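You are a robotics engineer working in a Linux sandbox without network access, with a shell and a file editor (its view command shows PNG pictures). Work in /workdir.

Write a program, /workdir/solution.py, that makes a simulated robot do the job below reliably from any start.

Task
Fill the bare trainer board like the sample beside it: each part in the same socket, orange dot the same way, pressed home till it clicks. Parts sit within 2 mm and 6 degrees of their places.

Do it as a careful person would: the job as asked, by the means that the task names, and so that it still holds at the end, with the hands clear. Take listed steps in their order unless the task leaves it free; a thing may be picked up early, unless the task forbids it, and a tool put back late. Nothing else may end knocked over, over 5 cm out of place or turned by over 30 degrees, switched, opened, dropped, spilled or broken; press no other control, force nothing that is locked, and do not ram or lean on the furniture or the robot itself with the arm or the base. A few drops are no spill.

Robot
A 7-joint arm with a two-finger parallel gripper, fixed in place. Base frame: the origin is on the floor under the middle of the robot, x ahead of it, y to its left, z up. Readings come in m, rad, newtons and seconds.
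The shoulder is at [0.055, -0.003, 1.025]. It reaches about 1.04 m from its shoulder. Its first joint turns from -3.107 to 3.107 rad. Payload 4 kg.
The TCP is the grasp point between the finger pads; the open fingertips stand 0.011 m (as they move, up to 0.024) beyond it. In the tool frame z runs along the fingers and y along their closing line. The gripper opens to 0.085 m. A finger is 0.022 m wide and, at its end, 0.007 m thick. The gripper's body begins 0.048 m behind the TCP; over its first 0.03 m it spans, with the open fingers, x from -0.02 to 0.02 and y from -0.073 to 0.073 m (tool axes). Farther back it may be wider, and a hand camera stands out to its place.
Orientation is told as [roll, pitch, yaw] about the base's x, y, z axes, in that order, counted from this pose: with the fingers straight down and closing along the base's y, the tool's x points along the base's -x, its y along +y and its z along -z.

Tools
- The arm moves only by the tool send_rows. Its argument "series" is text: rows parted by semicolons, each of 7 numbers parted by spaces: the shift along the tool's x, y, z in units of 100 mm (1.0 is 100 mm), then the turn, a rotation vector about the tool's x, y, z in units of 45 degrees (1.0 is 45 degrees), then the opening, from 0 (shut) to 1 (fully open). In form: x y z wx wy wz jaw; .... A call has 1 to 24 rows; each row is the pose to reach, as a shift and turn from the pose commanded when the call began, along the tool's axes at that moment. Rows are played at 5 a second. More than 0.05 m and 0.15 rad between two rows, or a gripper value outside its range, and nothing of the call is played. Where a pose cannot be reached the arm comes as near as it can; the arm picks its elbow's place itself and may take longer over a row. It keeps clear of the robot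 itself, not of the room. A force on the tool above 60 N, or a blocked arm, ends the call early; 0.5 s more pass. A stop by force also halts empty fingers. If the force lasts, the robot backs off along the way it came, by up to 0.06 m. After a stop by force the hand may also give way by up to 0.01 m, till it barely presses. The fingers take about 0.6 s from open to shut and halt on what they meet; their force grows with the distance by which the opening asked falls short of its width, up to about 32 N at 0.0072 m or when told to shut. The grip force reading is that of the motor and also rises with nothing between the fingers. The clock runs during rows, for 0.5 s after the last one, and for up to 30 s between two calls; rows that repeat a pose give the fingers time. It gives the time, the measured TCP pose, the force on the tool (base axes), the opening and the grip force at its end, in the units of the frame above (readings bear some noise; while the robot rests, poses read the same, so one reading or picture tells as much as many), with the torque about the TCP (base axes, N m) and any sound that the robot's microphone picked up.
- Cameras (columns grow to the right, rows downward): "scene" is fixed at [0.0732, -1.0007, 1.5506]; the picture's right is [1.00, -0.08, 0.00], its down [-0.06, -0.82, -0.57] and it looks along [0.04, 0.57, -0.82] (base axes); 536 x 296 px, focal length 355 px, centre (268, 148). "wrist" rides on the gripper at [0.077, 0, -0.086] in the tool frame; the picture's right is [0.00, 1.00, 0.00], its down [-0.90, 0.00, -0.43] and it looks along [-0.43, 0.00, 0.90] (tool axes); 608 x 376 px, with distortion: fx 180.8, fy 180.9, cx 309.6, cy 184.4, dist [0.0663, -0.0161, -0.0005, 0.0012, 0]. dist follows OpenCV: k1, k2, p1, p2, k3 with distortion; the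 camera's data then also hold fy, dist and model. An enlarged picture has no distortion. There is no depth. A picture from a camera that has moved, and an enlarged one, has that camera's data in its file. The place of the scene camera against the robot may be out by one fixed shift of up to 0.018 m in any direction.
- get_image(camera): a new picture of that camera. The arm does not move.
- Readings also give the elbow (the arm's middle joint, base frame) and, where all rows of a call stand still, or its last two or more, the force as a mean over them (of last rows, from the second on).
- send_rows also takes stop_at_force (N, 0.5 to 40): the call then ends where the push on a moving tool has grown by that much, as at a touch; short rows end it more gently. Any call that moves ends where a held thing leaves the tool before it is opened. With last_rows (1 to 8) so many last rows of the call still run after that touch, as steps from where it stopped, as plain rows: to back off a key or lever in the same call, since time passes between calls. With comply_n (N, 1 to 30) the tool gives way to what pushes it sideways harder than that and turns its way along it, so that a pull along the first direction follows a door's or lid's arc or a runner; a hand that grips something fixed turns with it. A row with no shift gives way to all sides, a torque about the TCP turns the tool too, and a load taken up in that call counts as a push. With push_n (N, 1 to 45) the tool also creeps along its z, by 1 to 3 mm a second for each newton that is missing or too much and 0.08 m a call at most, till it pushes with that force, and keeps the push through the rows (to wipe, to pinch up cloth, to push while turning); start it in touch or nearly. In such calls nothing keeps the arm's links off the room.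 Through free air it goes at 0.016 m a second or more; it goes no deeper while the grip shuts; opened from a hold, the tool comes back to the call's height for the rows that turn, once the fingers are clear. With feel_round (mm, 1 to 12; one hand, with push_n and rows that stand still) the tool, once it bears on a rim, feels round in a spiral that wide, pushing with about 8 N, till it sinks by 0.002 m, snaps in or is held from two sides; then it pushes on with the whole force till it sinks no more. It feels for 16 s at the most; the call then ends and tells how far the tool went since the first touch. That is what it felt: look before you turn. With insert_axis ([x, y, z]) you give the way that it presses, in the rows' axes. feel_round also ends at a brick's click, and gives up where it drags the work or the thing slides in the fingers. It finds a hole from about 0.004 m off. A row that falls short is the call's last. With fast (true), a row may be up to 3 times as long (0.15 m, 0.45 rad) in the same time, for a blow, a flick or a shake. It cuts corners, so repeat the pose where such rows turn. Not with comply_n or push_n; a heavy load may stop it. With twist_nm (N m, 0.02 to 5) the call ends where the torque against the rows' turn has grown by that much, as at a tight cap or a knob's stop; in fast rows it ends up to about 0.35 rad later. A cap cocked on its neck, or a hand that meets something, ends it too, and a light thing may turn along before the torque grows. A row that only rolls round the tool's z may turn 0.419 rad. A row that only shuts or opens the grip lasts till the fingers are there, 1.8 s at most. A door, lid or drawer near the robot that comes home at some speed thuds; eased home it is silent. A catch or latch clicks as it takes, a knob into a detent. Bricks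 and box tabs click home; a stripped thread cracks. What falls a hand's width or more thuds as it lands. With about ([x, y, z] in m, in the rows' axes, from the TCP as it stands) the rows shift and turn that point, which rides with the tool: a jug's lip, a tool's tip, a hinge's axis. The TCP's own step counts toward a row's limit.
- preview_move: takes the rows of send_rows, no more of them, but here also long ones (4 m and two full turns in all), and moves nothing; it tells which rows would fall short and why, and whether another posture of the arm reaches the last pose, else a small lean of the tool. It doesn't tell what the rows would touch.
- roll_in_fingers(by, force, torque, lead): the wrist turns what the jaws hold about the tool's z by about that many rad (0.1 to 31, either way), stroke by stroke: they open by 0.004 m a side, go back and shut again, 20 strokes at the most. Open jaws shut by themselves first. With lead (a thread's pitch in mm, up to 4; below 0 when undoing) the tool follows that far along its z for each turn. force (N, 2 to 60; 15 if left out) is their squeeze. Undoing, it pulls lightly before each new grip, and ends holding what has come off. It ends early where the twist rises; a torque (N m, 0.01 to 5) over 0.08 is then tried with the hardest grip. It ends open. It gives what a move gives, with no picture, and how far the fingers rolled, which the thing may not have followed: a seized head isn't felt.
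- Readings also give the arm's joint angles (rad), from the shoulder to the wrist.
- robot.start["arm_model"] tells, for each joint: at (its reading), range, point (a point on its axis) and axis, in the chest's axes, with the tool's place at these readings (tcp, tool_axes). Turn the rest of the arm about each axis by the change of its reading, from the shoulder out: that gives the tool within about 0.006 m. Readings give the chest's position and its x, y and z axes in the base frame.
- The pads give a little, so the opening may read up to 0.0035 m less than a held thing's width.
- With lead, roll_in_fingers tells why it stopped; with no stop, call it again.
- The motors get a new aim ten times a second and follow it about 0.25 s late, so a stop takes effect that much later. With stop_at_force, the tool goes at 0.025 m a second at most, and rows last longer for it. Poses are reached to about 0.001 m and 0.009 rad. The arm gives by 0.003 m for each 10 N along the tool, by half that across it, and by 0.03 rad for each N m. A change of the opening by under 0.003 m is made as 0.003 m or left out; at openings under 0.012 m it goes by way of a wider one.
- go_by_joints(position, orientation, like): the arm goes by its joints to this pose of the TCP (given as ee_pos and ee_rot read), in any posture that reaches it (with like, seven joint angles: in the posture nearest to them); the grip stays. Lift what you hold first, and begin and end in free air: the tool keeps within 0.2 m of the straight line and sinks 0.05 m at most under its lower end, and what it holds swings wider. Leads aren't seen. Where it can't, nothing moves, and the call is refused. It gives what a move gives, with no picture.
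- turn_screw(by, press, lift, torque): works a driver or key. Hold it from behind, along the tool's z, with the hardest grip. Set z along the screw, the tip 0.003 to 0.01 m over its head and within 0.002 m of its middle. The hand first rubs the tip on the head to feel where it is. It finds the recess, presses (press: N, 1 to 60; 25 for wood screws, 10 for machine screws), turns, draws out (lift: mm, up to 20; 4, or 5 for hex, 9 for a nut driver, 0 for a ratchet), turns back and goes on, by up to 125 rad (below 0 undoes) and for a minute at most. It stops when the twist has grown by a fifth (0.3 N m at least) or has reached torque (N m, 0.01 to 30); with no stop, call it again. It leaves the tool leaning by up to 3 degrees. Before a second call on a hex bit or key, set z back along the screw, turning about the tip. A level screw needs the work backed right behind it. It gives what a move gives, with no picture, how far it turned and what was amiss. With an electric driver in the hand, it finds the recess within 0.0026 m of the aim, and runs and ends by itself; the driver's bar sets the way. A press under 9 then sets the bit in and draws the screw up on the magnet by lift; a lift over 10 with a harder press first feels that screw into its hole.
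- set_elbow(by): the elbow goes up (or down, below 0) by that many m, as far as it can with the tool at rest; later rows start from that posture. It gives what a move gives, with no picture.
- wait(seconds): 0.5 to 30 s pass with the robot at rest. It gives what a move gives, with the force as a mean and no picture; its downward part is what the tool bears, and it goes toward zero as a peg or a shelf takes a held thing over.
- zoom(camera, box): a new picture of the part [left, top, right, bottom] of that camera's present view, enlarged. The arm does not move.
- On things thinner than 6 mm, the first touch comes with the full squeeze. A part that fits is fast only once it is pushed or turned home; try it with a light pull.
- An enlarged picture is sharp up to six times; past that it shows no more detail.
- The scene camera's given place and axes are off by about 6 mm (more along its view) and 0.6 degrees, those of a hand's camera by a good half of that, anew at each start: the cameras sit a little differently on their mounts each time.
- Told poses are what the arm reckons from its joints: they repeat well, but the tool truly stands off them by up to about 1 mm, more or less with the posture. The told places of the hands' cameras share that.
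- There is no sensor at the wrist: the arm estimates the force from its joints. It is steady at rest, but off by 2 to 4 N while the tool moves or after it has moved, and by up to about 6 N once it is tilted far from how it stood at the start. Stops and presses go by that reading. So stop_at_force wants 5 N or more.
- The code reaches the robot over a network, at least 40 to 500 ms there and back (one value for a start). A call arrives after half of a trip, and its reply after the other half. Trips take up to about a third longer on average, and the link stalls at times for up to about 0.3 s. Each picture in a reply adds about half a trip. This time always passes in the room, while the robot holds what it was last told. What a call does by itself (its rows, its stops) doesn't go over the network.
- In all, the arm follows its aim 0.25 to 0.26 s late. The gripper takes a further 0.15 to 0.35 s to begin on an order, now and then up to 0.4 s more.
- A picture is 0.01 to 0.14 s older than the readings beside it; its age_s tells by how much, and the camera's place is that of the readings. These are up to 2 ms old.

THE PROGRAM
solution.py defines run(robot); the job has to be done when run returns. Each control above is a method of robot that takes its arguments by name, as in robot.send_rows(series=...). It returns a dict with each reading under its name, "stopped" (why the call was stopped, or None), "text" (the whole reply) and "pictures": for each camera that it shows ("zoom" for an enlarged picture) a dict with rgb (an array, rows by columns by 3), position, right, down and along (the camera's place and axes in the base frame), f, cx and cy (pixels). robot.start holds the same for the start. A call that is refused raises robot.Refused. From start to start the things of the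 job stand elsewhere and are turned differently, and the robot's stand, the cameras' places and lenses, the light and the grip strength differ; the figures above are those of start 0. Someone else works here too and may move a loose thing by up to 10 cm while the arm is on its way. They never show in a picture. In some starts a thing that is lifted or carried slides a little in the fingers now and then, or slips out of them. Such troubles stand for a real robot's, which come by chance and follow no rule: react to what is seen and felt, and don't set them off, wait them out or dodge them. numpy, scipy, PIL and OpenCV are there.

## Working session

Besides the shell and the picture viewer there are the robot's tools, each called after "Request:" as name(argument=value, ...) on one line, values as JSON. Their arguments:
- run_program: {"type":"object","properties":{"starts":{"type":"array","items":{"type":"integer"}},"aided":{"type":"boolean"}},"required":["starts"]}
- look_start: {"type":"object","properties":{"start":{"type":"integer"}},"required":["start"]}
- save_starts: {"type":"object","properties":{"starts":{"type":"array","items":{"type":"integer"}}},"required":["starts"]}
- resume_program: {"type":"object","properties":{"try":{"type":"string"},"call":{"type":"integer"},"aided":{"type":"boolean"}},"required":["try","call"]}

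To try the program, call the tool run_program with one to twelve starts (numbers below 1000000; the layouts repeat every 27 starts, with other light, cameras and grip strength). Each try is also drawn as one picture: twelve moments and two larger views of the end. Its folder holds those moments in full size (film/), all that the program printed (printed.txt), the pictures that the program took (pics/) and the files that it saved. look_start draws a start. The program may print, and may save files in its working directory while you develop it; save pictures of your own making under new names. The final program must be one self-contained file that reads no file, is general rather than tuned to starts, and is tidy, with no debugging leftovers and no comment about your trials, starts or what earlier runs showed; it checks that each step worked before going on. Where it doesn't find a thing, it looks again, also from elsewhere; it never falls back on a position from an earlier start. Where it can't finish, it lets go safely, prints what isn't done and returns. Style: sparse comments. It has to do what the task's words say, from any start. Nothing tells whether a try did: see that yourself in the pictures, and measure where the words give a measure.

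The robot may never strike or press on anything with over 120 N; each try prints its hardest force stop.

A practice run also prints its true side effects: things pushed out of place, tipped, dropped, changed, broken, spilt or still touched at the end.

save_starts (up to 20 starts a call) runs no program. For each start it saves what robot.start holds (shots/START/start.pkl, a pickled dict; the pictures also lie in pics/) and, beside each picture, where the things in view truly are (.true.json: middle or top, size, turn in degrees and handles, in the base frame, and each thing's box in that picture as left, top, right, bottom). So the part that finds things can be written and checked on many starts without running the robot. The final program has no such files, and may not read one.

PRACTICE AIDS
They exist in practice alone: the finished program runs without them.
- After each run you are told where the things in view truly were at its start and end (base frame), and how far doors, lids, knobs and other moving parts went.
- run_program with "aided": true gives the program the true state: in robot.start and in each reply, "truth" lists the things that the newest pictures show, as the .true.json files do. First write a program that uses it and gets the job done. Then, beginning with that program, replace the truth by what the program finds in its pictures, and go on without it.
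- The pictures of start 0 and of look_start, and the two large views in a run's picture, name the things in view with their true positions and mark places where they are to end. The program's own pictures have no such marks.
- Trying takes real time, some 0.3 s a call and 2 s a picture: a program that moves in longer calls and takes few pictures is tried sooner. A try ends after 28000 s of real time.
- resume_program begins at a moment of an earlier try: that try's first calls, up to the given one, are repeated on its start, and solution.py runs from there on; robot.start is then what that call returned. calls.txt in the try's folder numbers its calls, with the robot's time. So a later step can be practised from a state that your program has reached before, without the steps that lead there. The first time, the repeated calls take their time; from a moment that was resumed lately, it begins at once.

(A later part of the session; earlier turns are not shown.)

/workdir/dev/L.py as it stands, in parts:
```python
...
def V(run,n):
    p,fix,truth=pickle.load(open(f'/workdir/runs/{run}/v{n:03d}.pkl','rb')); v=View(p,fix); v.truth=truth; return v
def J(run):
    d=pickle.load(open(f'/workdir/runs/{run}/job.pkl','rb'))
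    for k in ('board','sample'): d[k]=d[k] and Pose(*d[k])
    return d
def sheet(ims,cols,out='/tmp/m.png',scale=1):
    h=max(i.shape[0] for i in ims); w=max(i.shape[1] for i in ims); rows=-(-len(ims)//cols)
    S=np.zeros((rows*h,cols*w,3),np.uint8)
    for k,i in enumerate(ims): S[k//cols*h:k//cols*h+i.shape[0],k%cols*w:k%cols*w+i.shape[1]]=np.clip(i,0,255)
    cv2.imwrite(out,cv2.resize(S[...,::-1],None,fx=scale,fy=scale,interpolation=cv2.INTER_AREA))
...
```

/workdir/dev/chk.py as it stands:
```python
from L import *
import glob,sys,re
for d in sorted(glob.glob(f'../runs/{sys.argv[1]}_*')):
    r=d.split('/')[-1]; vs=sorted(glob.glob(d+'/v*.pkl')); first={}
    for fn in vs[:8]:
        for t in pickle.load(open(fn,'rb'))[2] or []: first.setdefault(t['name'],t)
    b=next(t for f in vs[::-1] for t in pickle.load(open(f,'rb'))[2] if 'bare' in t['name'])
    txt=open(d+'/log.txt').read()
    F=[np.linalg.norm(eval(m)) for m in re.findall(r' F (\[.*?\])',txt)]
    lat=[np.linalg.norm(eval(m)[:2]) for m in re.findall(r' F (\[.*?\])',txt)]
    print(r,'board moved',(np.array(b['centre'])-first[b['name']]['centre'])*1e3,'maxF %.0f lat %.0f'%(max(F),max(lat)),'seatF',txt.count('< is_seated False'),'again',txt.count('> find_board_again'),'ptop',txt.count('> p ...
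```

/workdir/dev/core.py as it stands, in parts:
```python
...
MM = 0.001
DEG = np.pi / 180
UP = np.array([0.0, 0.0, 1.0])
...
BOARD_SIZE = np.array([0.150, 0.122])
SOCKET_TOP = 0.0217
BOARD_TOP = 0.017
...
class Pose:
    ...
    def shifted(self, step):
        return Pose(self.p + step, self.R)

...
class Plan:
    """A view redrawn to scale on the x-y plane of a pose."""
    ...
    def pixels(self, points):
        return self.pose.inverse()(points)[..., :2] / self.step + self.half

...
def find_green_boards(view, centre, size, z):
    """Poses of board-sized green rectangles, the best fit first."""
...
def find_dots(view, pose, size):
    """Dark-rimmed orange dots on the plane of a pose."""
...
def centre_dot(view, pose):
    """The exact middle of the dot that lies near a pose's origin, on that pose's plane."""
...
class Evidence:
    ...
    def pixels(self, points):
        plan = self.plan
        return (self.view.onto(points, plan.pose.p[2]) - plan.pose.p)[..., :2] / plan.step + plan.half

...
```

Request:
run_program(starts=[45,68,69,70,71,72,73,74,75,77], aided=true)

```text
start 45: the program ran to its end; ended at 588 s after 342 calls; force stops 0; side effects: none; picture: runs/022_start45/film.png
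truly, at the start (base frame, m): white ceramic chip middle [0.667, -0.257, 0.766], turned -140.0 degrees; purple boot chip middle [0.467, -0.318, 0.766], turned 35.0 degrees; black carrier chip middle [0.508, -0.226, 0.766], turned 60.0 degrees; battery module middle [0.654, -0.463, 0.767], turned -102.0 degrees; lamp bar middle [0.632, -0.357, 0.767], turned -30.0 degrees; clock oscillator middle [0.561, -0.189, 0.767], turned -135.0 degrees; switch block middle [0.335, -0.359, 0.767], turned 100.0 degrees; tape relay middle [0.52, -0.312, 0.767], turned 178.0 degrees; digit display middle [0.56, -0.1, 0.767], turned 85.0 degrees; digit display middle [0.506, -0.368, 0.767], turned 146.0 degrees; bare trainer board middle [0.407, -0.421, 0.771], turned -135.0 degrees; finished sample board middle [0.28, -0.547, 0.776], turned -139.0 degrees; flux brush middle [0.501, -0.515, 0.766], turned -135.0 degrees; dead logic chip middle [0.442, -0.612, 0.768], turned -140.0 degrees; dead logic chip middle [0.429, -0.627, 0.768], turned -134.0 degrees; scrap tray middle [0.428, -0.626, 0.77], turned -135.0 degrees
truly, at the end (base frame, m): white ceramic chip middle [0.461, -0.401, 0.784], turned -135.0 degrees; purple boot chip middle [0.44, -0.43, 0.784], turned -135.0 degrees; black carrier chip middle [0.417, -0.456, 0.784], turned -135.0 degrees; battery module middle [0.398, -0.486, 0.785], turned -135.0 degrees; lamp bar middle [0.372, -0.459, 0.785], turned -135.0 degrees; clock oscillator middle [0.421, -0.356, 0.785], turned -135.0 degrees; switch block middle [0.402, -0.375, 0.785], turned -135.0 degrees; tape relay middle [0.383, -0.394, 0.785], turned -135.0 degrees; digit display middle [0.363, -0.414, 0.785], turned -135.0 degrees; digit display middle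 [0.343, -0.434, 0.785], turned -135.0 degrees; bare trainer board middle [0.407, -0.421, 0.771], turned -135.0 degrees; flux brush middle [0.501, -0.515, 0.766], turned -135.0 degrees; finished sample board middle [0.28, -0.547, 0.776], turned -139.0 degrees; dead logic chip middle [0.442, -0.612, 0.768], turned -140.0 degrees; dead logic chip middle [0.429, -0.627, 0.768], turned -134.0 degrees; scrap tray middle [0.428, -0.626, 0.77], turned -135.0 degrees
truly, parts that move: voltage dial turns from 0 (shut) to 270 (open) degrees: 0 at the start, 0 to 0 on the way, 0 at the end
Done: all parts are in place and have clicked home.

start 68: the program ran to its end; ended at 453 s after 332 calls; force stops 0; side effects: none; picture: runs/022_start68/film.png
truly, at the start (base frame, m): white ceramic chip middle [0.171, -0.475, 0.766], turned 30.0 degrees; purple boot chip middle [0.242, -0.473, 0.766], turned 51.0 degrees; black carrier chip middle [0.167, -0.585, 0.766], turned 80.0 degrees; battery module middle [0.256, -0.523, 0.767], turned 39.0 degrees; lamp bar middle [0.145, -0.686, 0.767], turned 82.0 degrees; clock oscillator middle [0.255, -0.394, 0.767], turned -64.0 degrees; switch block middle [0.362, -0.548, 0.767], turned -68.0 degrees; tape relay middle [0.14, -0.387, 0.767], turned -28.0 degrees; digit display middle [0.251, -0.578, 0.767], turned 108.0 degrees; digit display middle [0.321, -0.557, 0.767], turned 165.0 degrees; debug probe middle [0.346, -0.628, 0.764], turned 180.0 degrees; bare trainer board middle [0.04, -0.485, 0.771], turned 180.0 degrees; cream debug wire middle [0.431, -0.686, 0.782]
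truly, at the end (base frame, m): white ceramic chip middle [0.092, -0.509, 0.784], turned 180.0 degrees; purple boot chip middle [0.057, -0.515, 0.784], turned -180.0 degrees; black carrier chip middle [0.022, -0.517, 0.784], turned 180.0 degrees; battery module middle [-0.012, -0.525, 0.785], turned 180.0 degrees; lamp bar middle [-0.012, -0.487, 0.785], turned 180.0 degrees; clock oscillator middle [0.096, -0.449, 0.785], turned -180.0 degrees; switch block middle [0.069, -0.449, 0.785], turned 180.0 degrees; tape relay middle [0.042, -0.449, 0.785], turned 180.0 degrees; digit display middle [0.014, -0.449, 0.785], turned 180.0 degrees; digit display middle [-0.014, -0.449, 0.785], turned -180.0 degrees; bare trainer board middle [0.04, -0.485, 0.771], turned 180.0 degrees; finished sample board middle [-0.133, -0.465, 0.776], turned 174.0 degrees; flux brush middle [0.04, -0.619, 0.766], turned 180.0 degrees; dead logic chip middle [-0.09, -0.647, 0.768], turned -179.0 degrees; scrap tray middle [-0.09, -0.645, 0.77], turned 180.0 degrees; dead logic chip middle [-0.11, -0.649, 0.768], turned -173.0 degrees
truly, parts that move: voltage dial turns from 0 (shut) to 270 (open) degrees: 0 at the start, 0 to 0 on the way, 0 at the end
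Done: all parts are in place and have clicked home.

start 69: the program ran to its end; ended at 408 s after 311 calls; force stops 0; side effects: none; picture: runs/022_start69/film.png
truly, at the start (base frame, m): white ceramic chip middle [0.175, -0.533, 0.766], turned 112.0 degrees; purple boot chip middle [0.222, -0.456, 0.766], turned -115.0 degrees; black carrier chip middle [0.377, -0.611, 0.766], turned -69.0 degrees; battery module middle [0.33, -0.542, 0.767], turned -138.0 degrees; lamp bar middle [0.167, -0.613, 0.767], turned -151.0 degrees; clock oscillator middle [0.016, -0.444, 0.767], turned 112.0 degrees; switch block middle [0.19, -0.742, 0.767], turned -78.0 degrees; tape relay middle [0.253, -0.538, 0.767], turned 53.0 degrees; digit display middle [0.176, -0.471, 0.767], turned -145.0 degrees; digit display middle [0.188, -0.684, 0.767], turned 178.0 degrees
truly, at the end (base frame, m): white ceramic chip middle [0.092, -0.559, 0.784], turned 180.0 degrees; purple boot chip middle [0.057, -0.565, 0.784], turned 180.0 degrees; black carrier chip middle [0.022, -0.567, 0.784], turned 180.0 degrees; battery module middle [-0.012, -0.575, 0.785], turned 180.0 degrees; lamp bar middle [-0.012, -0.537, 0.785], turned -180.0 degrees; clock oscillator middle [0.096, -0.499, 0.785], turned 180.0 degrees; switch block middle [0.069, -0.499, 0.785], turned -180.0 degrees; tape relay middle [0.042, -0.499, 0.785], turned 180.0 degrees; digit display middle [-0.014, -0.499, 0.785], turned -180.0 degrees; digit display middle [0.014, -0.499, 0.785], turned 180.0 degrees; bare trainer board middle [0.04, -0.535, 0.771], turned -180.0 degrees; flux brush middle [0.04, -0.669, 0.766], turned 180.0 degrees; finished sample board middle [-0.141, -0.532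, 0.776], turned 172.0 degrees; dead logic chip middle [-0.07, -0.695, 0.768], turned 175.0 degrees; dead logic chip middle [-0.09, -0.697, 0.768], turned -179.0 degrees; scrap tray middle [-0.09, -0.695, 0.77], turned 180.0 degrees
truly, parts that move: voltage dial turns from 0 (shut) to 270 (open) degrees: 0 at the start, 0 to 0 on the way, 0 at the end
Done: all parts are in place and have clicked home.

start 70: the program ran to its end; ended at 445 s after 332 calls; force stops 0; side effects: none; picture: runs/022_start70/film.png
truly, at the start (base frame, m): white ceramic chip middle [0.177, -0.476, 0.766], turned -66.0 degrees; purple boot chip middle [0.247, -0.733, 0.766], turned -115.0 degrees; black carrier chip middle [0.321, -0.444, 0.766], turned -30.0 degrees; battery module middle [0.181, -0.636, 0.767], turned 156.0 degrees; lamp bar middle [0.102, -0.617, 0.767], turned -48.0 degrees; clock oscillator middle [0.235, -0.491, 0.767], turned 152.0 degrees; switch block middle [0.177, -0.516, 0.767], turned -92.0 degrees; tape relay middle [0.215, -0.561, 0.767], turned 48.0 degrees; digit display middle [0.1, -0.566, 0.767], turned 15.0 degrees; digit display middle [0.255, -0.528, 0.767], turned -112.0 degrees; finished sample board middle [-0.205, -0.537, 0.776], turned 179.0 degrees; bare trainer board middle [-0.01, -0.535, 0.771], turned 180.0 degrees; flux brush middle [-0.01, -0.669, 0.766], turned -180.0 degrees; dead logic chip middle [-0.12, -0.695, 0.768], turned 175.0 degrees; dead logic chip middle [-0.14, -0.697, 0.768], turned -179.0 degrees; scrap tray middle [-0.14, -0.695, 0.77], turned 180.0 degrees
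truly, at the end (base frame, m): white ceramic chip middle [0.042, -0.559, 0.784], turned 180.0 degrees; purple boot chip middle [0.007, -0.565, 0.784], turned 180.0 degrees; black carrier chip middle [-0.028, -0.567, 0.784], turned 180.0 degrees; battery module middle [-0.062, -0.575, 0.785], turned 180.0 degrees; lamp bar middle [-0.062, -0.537, 0.785], turned -180.0 degrees; clock oscillator middle [0.046, -0.499, 0.785], turned -180.0 degrees; switch block middle [0.019, -0.499, 0.785], turned -180.0 degrees; tape relay middle [-0.008, -0.499, 0.785], turned -180.0 degrees; digit display middle [-0.064, -0.499, 0.785], turned 180.0 degrees; digit display middle [-0.036, -0.499, 0.785], turned 179.0 degrees; bare trainer board middle [-0.01, -0.535, 0.771], turned -180.0 degrees; flux brush middle [-0.01, -0.669, 0.766], turned -180.0 degrees; finished sample board middle [-0.205, -0.537, 0.776], turned 179.0 degrees; scrap tray middle [-0.14, -0.695, 0.77], turned 180.0 degrees; glass dish middle [-0.24, -0.71, 0.772], turned 180.0 degrees; adapter board middle [-0.18, -0.78, 0.765], turned -172.0 degrees
Done: all parts are in place and have clicked home.

start 71: the program ran to its end; ended at 411 s after 319 calls; force stops 0; side effects: none; picture: runs/022_start71/film.png
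truly, at the start (base frame, m): white ceramic chip middle [0.32, -0.591, 0.766], turned 177.0 degrees; purple boot chip middle [0.372, -0.494, 0.766], turned -14.0 degrees; black carrier chip middle [0.398, -0.651, 0.766], turned 97.0 degrees; battery module middle [0.311, -0.501, 0.767], turned 102.0 degrees; lamp bar middle [0.188, -0.705, 0.767], turned 121.0 degrees; clock oscillator middle [0.267, -0.681, 0.767], turned -39.0 degrees; switch block middle [0.478, -0.566, 0.767], turned -43.0 degrees; tape relay middle [0.241, -0.435, 0.767], turned 40.0 degrees; digit display middle [0.264, -0.485, 0.767], turned 63.0 degrees; digit display middle [0.184, -0.437, 0.767], turned -118.0 degrees; bare trainer board middle [0.14, -0.535, 0.771], turned 180.0 degrees; debug probe middle [0.446, -0.678, 0.764], turned 180.0 degrees
truly, at the end (base frame, m): white ceramic chip middle [0.192, -0.559, 0.784], turned -180.0 degrees; purple boot chip middle [0.157, -0.565, 0.784], turned 180.0 degrees; black carrier chip middle [0.122, -0.567, 0.784], turned 180.0 degrees; battery module middle [0.088, -0.575, 0.785], turned 180.0 degrees; lamp bar middle [0.088, -0.537, 0.785], turned -180.0 degrees; clock oscillator middle [0.196, -0.499, 0.785], turned 180.0 degrees; switch block middle [0.169, -0.499, 0.785], turned 180.0 degrees; tape relay middle [0.142, -0.499, 0.785], turned 180.0 degrees; digit display middle [0.086, -0.499, 0.785], turned -180.0 degrees; digit display middle [0.114, -0.499, 0.785], turned 180.0 degrees; bare trainer board middle [0.14, -0.535, 0.771], turned 180.0 degrees; flux brush middle [0.14, -0.669, 0.766], turned 180.0 degrees; finished sample board middle [-0.047, -0.545, 0.776], turned 172.0 degrees; scrap tray middle [0.01, -0.695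, 0.77], turned 180.0 degrees; glass dish middle [-0.09, -0.71, 0.772], turned 180.0 degrees; adapter board middle [-0.03, -0.78, 0.765], turned -172.0 degrees
Done: all parts are in place and have clicked home.

start 72: the program ran to its end; ended at 470 s after 330 calls; force stops 0; side effects: none; picture: runs/022_start72/film.png
truly, at the start (base frame, m): white ceramic chip middle [0.667, -0.257, 0.766], turned -140.0 degrees; purple boot chip middle [0.467, -0.318, 0.766], turned 35.0 degrees; black carrier chip middle [0.508, -0.226, 0.766], turned 60.0 degrees; battery module middle [0.654, -0.463, 0.767], turned -102.0 degrees; lamp bar middle [0.632, -0.357, 0.767], turned -30.0 degrees; clock oscillator middle [0.561, -0.189, 0.767], turned -135.0 degrees; switch block middle [0.335, -0.359, 0.767], turned 100.0 degrees; tape relay middle [0.52, -0.312, 0.767], turned 178.0 degrees; digit display middle [0.56, -0.1, 0.767], turned 85.0 degrees; digit display middle [0.506, -0.368, 0.767], turned 146.0 degrees; bare trainer board middle [0.407, -0.421, 0.771], turned -135.0 degrees; debug probe middle [0.724, -0.305, 0.764], turned -135.0 degrees; flux brush middle [0.501, -0.515, 0.766], turned -135.0 degrees; finished sample board middle [0.28, -0.547, 0.776], turned -139.0 degrees; green debug wire middle [0.826, -0.291, 0.785]; cream debug wire middle [0.825, -0.286, 0.782]
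truly, at the end (base frame, m): white ceramic chip middle [0.46, -0.401, 0.784], turned -135.0 degrees; purple boot chip middle [0.44, -0.43, 0.784], turned -134.0 degrees; black carrier chip middle [0.417, -0.456, 0.784], turned -135.0 degrees; battery module middle [0.398, -0.486, 0.785], turned -135.0 degrees; lamp bar middle [0.371, -0.459, 0.785], turned -135.0 degrees; clock oscillator middle [0.421, -0.356, 0.785], turned -135.0 degrees; switch block middle [0.402, -0.375, 0.785], turned -134.0 degrees; tape relay middle [0.383, -0.394, 0.785], turned -135.0 degrees; digit display middle [0.363, -0.414, 0.785], turned -135.0 degrees; digit display middle [0.343, -0.434, 0.785], turned -135.0 degrees; bare trainer board middle [0.407, -0.421, 0.771], turned -135.0 degrees; flux brush middle [0.501, -0.515, 0.766], turned -135.0 degrees; finished sample board middle [0.28, -0.547, 0.776], turned -139.0 degrees; scrap tray middle [0.428, -0.626, 0.77], turned -135.0 degrees; glass dish middle [0.368, -0.707, 0.772], turned -135.0 degrees; adapter board middle [0.46, -0.714, 0.765], turned -127.0 degrees
Done: all parts are in place and have clicked home.

start 73: the program ran to its end; ended at 441 s after 331 calls; force stops 0; side effects: none; picture: runs/022_start73/film.png
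truly, at the start (base frame, m): white ceramic chip middle [0.241, -0.576, 0.766], turned -99.0 degrees; purple boot chip middle [0.315, -0.408, 0.766], turned 84.0 degrees; black carrier chip middle [0.184, -0.691, 0.766], turned -7.0 degrees; battery module middle [0.12, -0.504, 0.767], turned 38.0 degrees; lamp bar middle [0.145, -0.638, 0.767], turned 110.0 degrees; clock oscillator middle [0.157, -0.573, 0.767], turned 28.0 degrees; switch block middle [0.051, -0.58, 0.767], turned 27.0 degrees; tape relay middle [0.206, -0.481, 0.767], turned 118.0 degrees; digit display middle [0.328, -0.492, 0.767], turned -170.0 degrees; digit display middle [0.264, -0.491, 0.767], turned -159.0 degrees; debug probe middle [0.296, -0.628, 0.764], turned 180.0 degrees
truly, at the end (base frame, m): white ceramic chip middle [0.042, -0.509, 0.784], turned -180.0 degrees; purple boot chip middle [0.007, -0.515, 0.784], turned 180.0 degrees; black carrier chip middle [-0.028, -0.517, 0.784], turned 180.0 degrees; battery module middle [-0.062, -0.525, 0.785], turned 180.0 degrees; lamp bar middle [-0.062, -0.487, 0.785], turned 180.0 degrees; clock oscillator middle [0.046, -0.449, 0.785], turned -180.0 degrees; switch block middle [0.019, -0.449, 0.785], turned 180.0 degrees; tape relay middle [-0.008, -0.449, 0.785], turned 180.0 degrees; digit display middle [-0.064, -0.449, 0.785], turned 180.0 degrees; digit display middle [-0.036, -0.449, 0.785], turned -180.0 degrees; bare trainer board middle [-0.01, -0.485, 0.771], turned -180.0 degrees; flux brush middle [-0.01, -0.619, 0.766], turned 180.0 degrees; finished sample board middle [-0.191, -0.457, 0.776], turned 180.0 degrees; scrap tray middle [-0.14, -0.645, 0.77], turned 180.0 degrees; glass dish middle [-0.24, -0.66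, 0.772], turned 180.0 degrees; adapter board middle [-0.18, -0.73, 0.765], turned -172.0 degrees
Done: all parts are in place and have clicked home.

start 74: the program ran to its end; ended at 504 s after 330 calls; force stops 0; side effects: none; picture: runs/022_start74/film.png
truly, at the start (base frame, m): white ceramic chip middle [0.34, -0.489, 0.766], turned 110.0 degrees; purple boot chip middle [0.309, -0.582, 0.766], turned 132.0 degrees; black carrier chip middle [0.413, -0.464, 0.766], turned 138.0 degrees; battery module middle [0.496, -0.445, 0.767], turned -56.0 degrees; lamp bar middle [0.446, -0.587, 0.767], turned -150.0 degrees; clock oscillator middle [0.155, -0.441, 0.767], turned 101.0 degrees; switch block middle [0.384, -0.597, 0.767], turned -166.0 degrees; tape relay middle [0.34, -0.713, 0.767], turned 135.0 degrees; digit display middle [0.247, -0.441, 0.767], turned 79.0 degrees; digit display middle [0.299, -0.446, 0.767], turned 76.0 degrees; finished sample board middle [0.013, -0.527, 0.776], turned 174.0 degrees; bare trainer board middle [0.19, -0.535, 0.771], turned 180.0 degrees; flux brush middle [0.19, -0.669, 0.766], turned 180.0 degrees; dead logic chip middle [0.08, -0.695, 0.768], turned 175.0 degrees; dead logic chip middle [0.06, -0.697, 0.768], turned -179.0 degrees; scrap tray middle [0.06, -0.695, 0.77], turned 180.0 degrees
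truly, at the end (base frame, m): white ceramic chip middle [0.242, -0.559, 0.784], turned -180.0 degrees; purple boot chip middle [0.207, -0.565, 0.784], turned -180.0 degrees; black carrier chip middle [0.172, -0.567, 0.784], turned -180.0 degrees; battery module middle [0.138, -0.575, 0.785], turned -180.0 degrees; lamp bar middle [0.138, -0.537, 0.785], turned -180.0 degrees; clock oscillator middle [0.246, -0.499, 0.785], turned -179.0 degrees; switch block middle [0.219, -0.499, 0.785], turned -179.0 degrees; tape relay middle [0.192, -0.499, 0.785], turned -180.0 degrees; digit display middle [0.136, -0.499, 0.785], turned -180.0 degrees; digit display middle [0.164, -0.499, 0.785], turned -179.0 degrees; bare trainer board middle [0.19, -0.535, 0.771], turned -180.0 degrees; flux brush middle [0.19, -0.669, 0.766], turned 180.0 degrees; finished sample board middle [0.013, -0.527, 0.776], turned 174.0 degrees; scrap tray middle [0.06, -0.695, 0.77], turned 180.0 degrees; glass dish middle [-0.04, -0.71, 0.772], turned 180.0 degrees; adapter board middle [0.02, -0.78, 0.765], turned -172.0 degrees
truly, parts that move: supply output key slides from 0 (shut) to 2 (open) mm: -0 at the start, -0 to -0 on the way, -0 at the end
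Done: all parts are in place and have clicked home.

start 75: the program ran to its end; ended at 445 s after 315 calls; force stops 0; side effects: none; picture: runs/022_start75/film.png
truly, at the start (base frame, m): white ceramic chip middle [0.197, -0.611, 0.766], turned 163.0 degrees; purple boot chip middle [0.239, -0.538, 0.766], turned -38.0 degrees; black carrier chip middle [0.309, -0.521, 0.766], turned 109.0 degrees; battery module middle [0.151, -0.555, 0.767], turned 171.0 degrees; lamp bar middle [0.277, -0.661, 0.767], turned -169.0 degrees; clock oscillator middle [0.257, -0.584, 0.767], turned 174.0 degrees; switch block middle [0.262, -0.473, 0.767], turned -11.0 degrees; tape relay middle [0.23, -0.67, 0.767], turned -83.0 degrees; digit display middle [0.383, -0.495, 0.767], turned 150.0 degrees; digit display middle [0.188, -0.54, 0.767], turned -57.0 degrees
truly, at the end (base frame, m): white ceramic chip middle [0.092, -0.559, 0.784], turned 180.0 degrees; purple boot chip middle [0.057, -0.565, 0.784], turned -180.0 degrees; black carrier chip middle [0.022, -0.567, 0.784], turned -180.0 degrees; battery module middle [-0.012, -0.575, 0.785], turned 180.0 degrees; lamp bar middle [-0.012, -0.537, 0.785], turned -180.0 degrees; clock oscillator middle [0.096, -0.499, 0.785], turned -180.0 degrees; switch block middle [0.069, -0.499, 0.785], turned 180.0 degrees; tape relay middle [0.042, -0.499, 0.785], turned -180.0 degrees; digit display middle [0.014, -0.499, 0.785], turned 180.0 degrees; digit display middle [-0.014, -0.499, 0.785], turned 180.0 degrees; bare trainer board middle [0.04, -0.535, 0.771], turned -180.0 degrees; flux brush middle [0.04, -0.669, 0.766], turned 180.0 degrees; finished sample board middle [-0.147, -0.535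, 0.776], turned -176.0 degrees; scrap tray middle [-0.09, -0.695, 0.77], turned 180.0 degrees; glass dish middle [-0.19, -0.71, 0.772], turned 180.0 degrees; adapter board middle [-0.13, -0.78, 0.765], turned -172.0 degrees
Done: all parts are in place and have clicked home.

start 77: the program ran to its end; ended at 305 s after 434 calls; force stops 0; side effects: none; picture: runs/022_start77/film.png
truly, at the start (base frame, m): white ceramic chip middle [0.318, -0.424, 0.766], turned -118.0 degrees; purple boot chip middle [0.298, -0.548, 0.766], turned 104.0 degrees; black carrier chip middle [0.222, -0.564, 0.766], turned 97.0 degrees; battery module middle [0.206, -0.399, 0.767], turned 96.0 degrees; lamp bar middle [0.24, -0.648, 0.767], turned 36.0 degrees; clock oscillator middle [0.147, -0.359, 0.767], turned 92.0 degrees; switch block middle [0.207, -0.445, 0.767], turned 161.0 degrees; tape relay middle [0.257, -0.463, 0.767], turned 96.0 degrees; digit display middle [0.2, -0.604, 0.767], turned -172.0 degrees; digit display middle [0.34, -0.375, 0.767], turned -100.0 degrees; bare trainer board middle [0.09, -0.485, 0.771], turned 180.0 degrees; debug probe middle [0.396, -0.628, 0.764], turned 180.0 degrees; flux brush middle [0.09, -0.619, 0.766], turned 180.0 degrees; green debug wire middle [0.478, -0.69, 0.785]; cream debug wire middle [0.481, -0.686, 0.782]
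truly, at the end (base frame, m): white ceramic chip middle [0.318, -0.424, 0.766], turned -118.0 degrees; purple boot chip middle [0.298, -0.548, 0.766], turned 104.0 degrees; black carrier chip middle [0.222, -0.564, 0.766], turned 97.0 degrees; battery module middle [0.206, -0.399, 0.767], turned 96.0 degrees; lamp bar middle [0.24, -0.648, 0.767], turned 36.0 degrees; clock oscillator middle [0.147, -0.359, 0.767], turned 92.0 degrees; switch block middle [0.207, -0.445, 0.767], turned 161.0 degrees; tape relay middle [0.257, -0.463, 0.767], turned 96.0 degrees; digit display middle [0.2, -0.604, 0.767], turned -172.0 degrees; digit display middle [0.34, -0.375, 0.767], turned -100.0 degrees; debug probe middle [0.396, -0.628, 0.764], turned 180.0 degrees; cream debug wire middle [0.481, -0.686, 0.782]; green debug wire middle [0.478, -0.69, 0.785]; blue debug wire middle [0.479, -0.689, 0.78]; purple debug wire middle [0.477, -0.693, 0.778]; bare trainer board middle [0.09, -0.485, 0.771], turned 180.0 degrees
Not done: no part was fitted.
```

```bash
cd /workdir/dev; cat ../runs/022_start77/printed.txt | head; grep -vE "^\s+[0-9.]+ +(ELBOW)" ../runs/022_start77/log.txt | cut -c1-200 | head -60; python3 -W ignore chk.py 022
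```

```text
Not done: no part was fitted.
   4.0  V1 1 tool P([  84.  -466.2 1020.9] y93.1 t179.7) 
   4.0  > calibrate P([  86.4 -483.5  781.7] y-180.0 t0.0) call 2
   8.0    V2 4 tool P([ 132.9 -484.4  865.6] y-0.2 t179.8) 
  14.9    V3 4 tool P([  93.  -435.8  869.4] y90.2 t179.7) 
  21.0    V4 4 tool P([  47.1 -482.2  868.6] y-179.9 t179.8) 
  30.0    ** send_rows 20 None stopped in row 17: the force on the tool changed by as much as was asked; the commanded pose now lies on the row's line, as far along as the tool got [-0.6, 0.0, 3.1] 0.
  30.0    V5 1 tool P([ 141.4 -510.2  805.7] y179.9 t179.8) 
  30.0  < calibrate True
  30.0  > study_sample call 21
  35.4    V6 1 tool P([  89.7 -468.  1021. ] y93.6 t179.9) 
  38.0    V7 6 tool P([ -81.2 -444.5  879.4] y90.2 t179.6) 
  41.9    V8 8 tool P([-111.2 -456.   880.6] y129.7 t179.8) 
  47.5    V9 8 tool P([ -54.4 -454.4  881.2] y50.3 t179.6) 
  52.2    V10 1 tool P([  84.5 -468.5 1020.9] y92.9 t179.7) 
  54.8    V11 6 tool P([ -82.  -444.1  880.5] y89.1 t179.6) 
  58.8    V12 8 tool P([-110.4 -456.2  880.7] y128.8 t179.9) 
  64.7    V13 8 tool P([ -53.9 -456.8  880.6] y49.0 t179.8) 
  69.2    V14 1 tool P([ -83.5 -470.8 1021.6] y73.2 t180.0) 
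  71.4    V15 6 tool P([ -82.8 -446.3  880.6] y90.0 t179.7) 
  75.3    V16 8 tool P([-113.1 -456.8  880.2] y130.0 t179.9) 
  81.1    V17 8 tool P([ -56.  -456.   881.4] y49.9 t179.8) 
  86.1    V18 1 tool P([  89.3 -541.8 1019.7] y93.1 t179.7) 
  88.7    V19 6 tool P([ -82.7 -446.   880.6] y90.1 t179.9) 
  92.6    V20 8 tool P([-110.4 -456.3  881.1] y129.9 t179.9) 
  98.5    V21 8 tool P([ -53.5 -456.1  880.4] y49.9 t179.6) 
 102.8    V22 1 tool P([-187.4 -483.4 1020.6] y62.9 t179.7) 
 105.3    V23 6 tool P([ -83.9 -446.1  880.2] y89.2 t179.7) 
 109.3    V24 8 tool P([-112.2 -456.8  880. ] y128.9 t179.8) 
 115.1    V25 8 tool P([ -56.5 -456.7  882. ] y49.4 t179.6) 
 121.0    V26 1 tool P([ 356.1 -456.2 1020.6] y122.8 t179.8) 
 121.0  ! study_sample Trouble('the sample could not be read')
 121.0  TROUBLE the sample could not be read
 121.0  > study_sample call 159
 124.2    V27 1 tool P([  90.6 -468.  1021.4] y93.8 t179.9) 
 127.0    V28 6 tool P([ -83.1 -444.9  880.9] y90.3 t179.7) 
 131.0    V29 8 tool P([-111.4 -455.6  880.7] y129.8 t179.9) 
 137.1    V30 8 tool P([ -55.  -456.8  880.7] y50.0 t179.6) 
 141.8    V31 1 tool P([  84.6 -466.2 1021.1] y92.9 t179.7) 
 144.5    V32 6 tool P([ -82.3 -446.1  880.6] y89.4 t179.8) 
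 148.7    V33 8 tool P([-111.  -455.2  880.4] y129.2 t179.8) 
 154.6    V34 8 tool P([ -53.6 -456.6  881.5] y49.2 t179.8) 
 159.0    V35 1 tool P([ -83.1 -471.6 1020.7] y73.3 t179.9) 
 161.4    V36 6 tool P([ -83.5 -446.5  880. ] y89.0 t179.9) 
 165.3    V37 8 tool P([-111.8 -456.   880.5] y129.2 t179.8) 
 171.6    V38 8 tool P([ -54.7 -457.1  881.1] y49.3 t179.9) 
 176.3    V39 1 tool P([  87.5 -541.9 1021.4] y92.9 t179.8) 
 179.1    V40 6 tool P([ -82.8 -445.3  880.8] y90.1 t179.6) 
 183.2    V41 8 tool P([-111.6 -457.2  880.2] y130.0 t179.7) 
 188.8    V42 8 tool P([ -54.3 -455.4  880.5] y50.0 t179.7) 
 193.4    V43 1 tool P([-187.1 -483.5 1021.4] y62.9 t179.9) 
 195.8    V44 6 tool P([ -82.9 -445.6  881. ] y89.0 t179.7) 
 199.9    V45 8 tool P([-113.2 -456.9  880.7] y129.1 t179.6) 
 206.1    V46 8 tool P([ -55.4 -457.3  880.5] y49.1 t179.8) 
 212.4    V47 1 tool P([ 355.4 -455.7 1021.7] y123.0 t179.8) 
 212.4  ! study_sample Trouble('the sample could not be read')
 212.4  TROUBLE the sample could not be read
 212.4  > study_sample call 296
 215.8    V48 1 tool P([  90.7 -467.3 1019.7] y93.5 t179.8) 
 218.5    V49 6 tool P([ -81.9 -445.8  879.9] y89.3 t179.9) 
 222.7    V50 8 tool P([-110.  -455.5  880.9] y128.8 t179.8) 
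022_start45 board moved [0. 0. 0.] maxF 25 lat 8 seatF 0 again 0 ptop 0 regrasp 0 ['the purple chip has moved'] ['clicks 10']
022_start68 board moved [0. 0. 0.] maxF 24 lat 8 seatF 0 again 0 ptop 0 regrasp 0 [] ['clicks 10']
022_start69 board moved [0. 0. 0.] maxF 27 lat 9 seatF 0 again 0 ptop 0 regrasp 0 [] ['clicks 10']
022_start70 board moved [0. 0. 0.] maxF 34 lat 12 seatF 0 again 0 ptop 0 regrasp 0 [] ['clicks 10']
022_start71 board moved [0. 0. 0.] maxF 24 lat 8 seatF 0 again 0 ptop 0 regrasp 0 [] ['clicks 10']
022_start72 board moved [0. 0. 0.] maxF 22 lat 7 seatF 0 again 0 ptop 0 regrasp 0 [] ['clicks 10']
022_start73 board moved [0. 0. 0.] maxF 32 lat 10 seatF 0 again 0 ptop 0 regrasp 0 ['the digit display has moved'] ['clicks 10']
022_start74 board moved [0. 0. 0.] maxF 23 lat 9 seatF 0 again 0 ptop 0 regrasp 0 [] ['clicks 10']
022_start75 board moved [0. 0. 0.] maxF 26 lat 10 seatF 0 again 0 ptop 0 regrasp 0 [] ['clicks 10']Traceback (most recent call last):
  File "/workdir/dev/chk.py", line 11, in <module>
    print(r,'board moved',(np.array(b['centre'])-first[b['name']]['centre'])*1e3,'maxF %.0f lat %.0f'%(max(F),max(lat)),'seatF',txt.count('< is_seated False'),'again',txt.count('> find_board_again'),'ptop',txt.count('> press_top'),'regrasp',txt.count('> plan_rest'),re.findall('TROUBLE (.*)',txt),re.findall('clicks \d+',txt))
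                                                                                                       ~~~^^^
ValueError: max() iterable argument is empty
```

View /workdir/runs/022_start77/film.png

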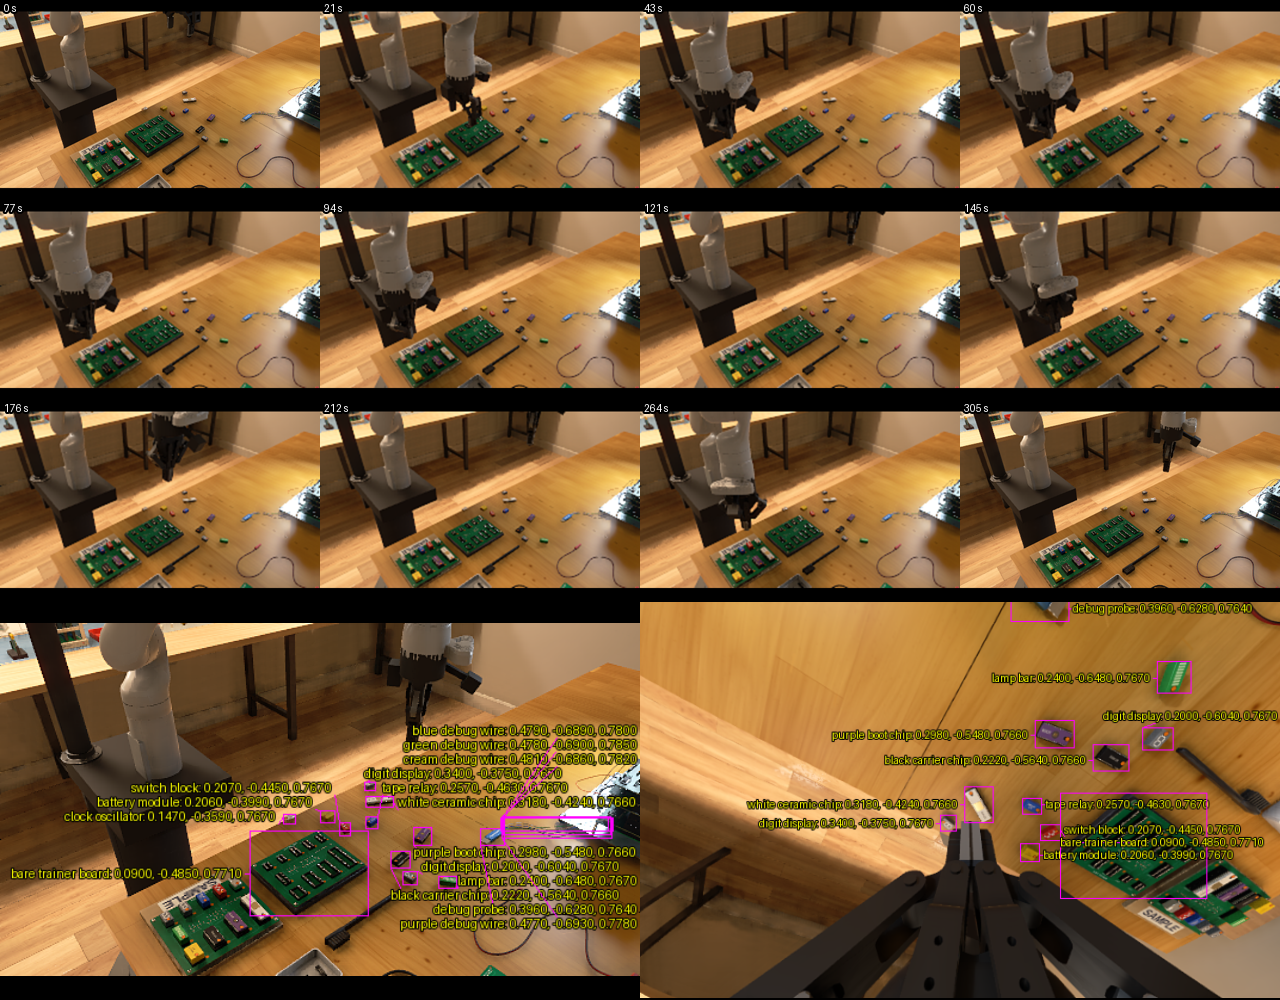

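```bash
cd /workdir/dev; cat > t32.py <<'E'
from L import *
run='022_start77'; j=J(run); bench=j['board'].p[2]-SOCKET_TOP
print(j['board'].p, bench)
ims=[]
for n in (7,8,9):
    v=V(run,n); T=[t for t in v.truth if 'sample' in t['name']]; print(T[0] if T else None)
    c=np.array([-0.085,-0.46,bench+SOCKET_TOP])
    g=find_green_boards(v,c,0.3,bench+BOARD_TOP); print([(p.p*1e3,p.yaw/DEG) for p in g])
    guess=g[0].shifted(UP*(SOCKET_TOP-BOARD_TOP))
    plane=guess.shifted(UP*0.0095)
    raw=find_dots(v,plane,BOARD_SIZE+0.03)
    dots=[centre_dot(v,Pose(d,plane.R)) for d in raw]
    print(len(raw),sum(d is not None for d in dots))
    pl=Plan(v,plane,BOARD_SIZE+0.03,0.2*MM); im=np.ascontiguousarray(np.clip(np.nan_to_num(pl.rgb),0,255).astype(np.uint8))
    for r,d in zip(raw,dots): cv2.circle(im,tuple(int(x) for x in pl.pixels(r)),16,(0,255,255) if d is not None else (255,0,255),1)
    ims.append(im[::-1])
sheet(ims[:2],2)
E
python3 t32.py
```

```text
[ 0.09 -0.49  0.78] 0.7600289483471475
{'name': 'finished sample board', 'centre': [-0.084, -0.473, 0.776], 'size': [0.15, 0.153, 0.032], 'yaw': 179.0, 'tilt': 0, 'foot_top_z': [0.76, 0.792]}
[(array([ -83.86, -488.71,  777.03]), np.float64(-180.9391937255859))]
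16 13
{'name': 'finished sample board', 'centre': [-0.084, -0.473, 0.776], 'size': [0.15, 0.153, 0.032], 'yaw': 179.0, 'tilt': 0, 'foot_top_z': [0.76, 0.792]}
[(array([ -83.85, -488.85,  777.03]), np.float64(-180.99634552001953))]
16 14
{'name': 'finished sample board', 'centre': [-0.084, -0.473, 0.776], 'size': [0.15, 0.153, 0.032], 'yaw': 179.0, 'tilt': 0, 'foot_top_z': [0.76, 0.792]}
[(array([ -84.32, -488.58,  777.03]), np.float64(-180.9877624511719))]
15 10
```

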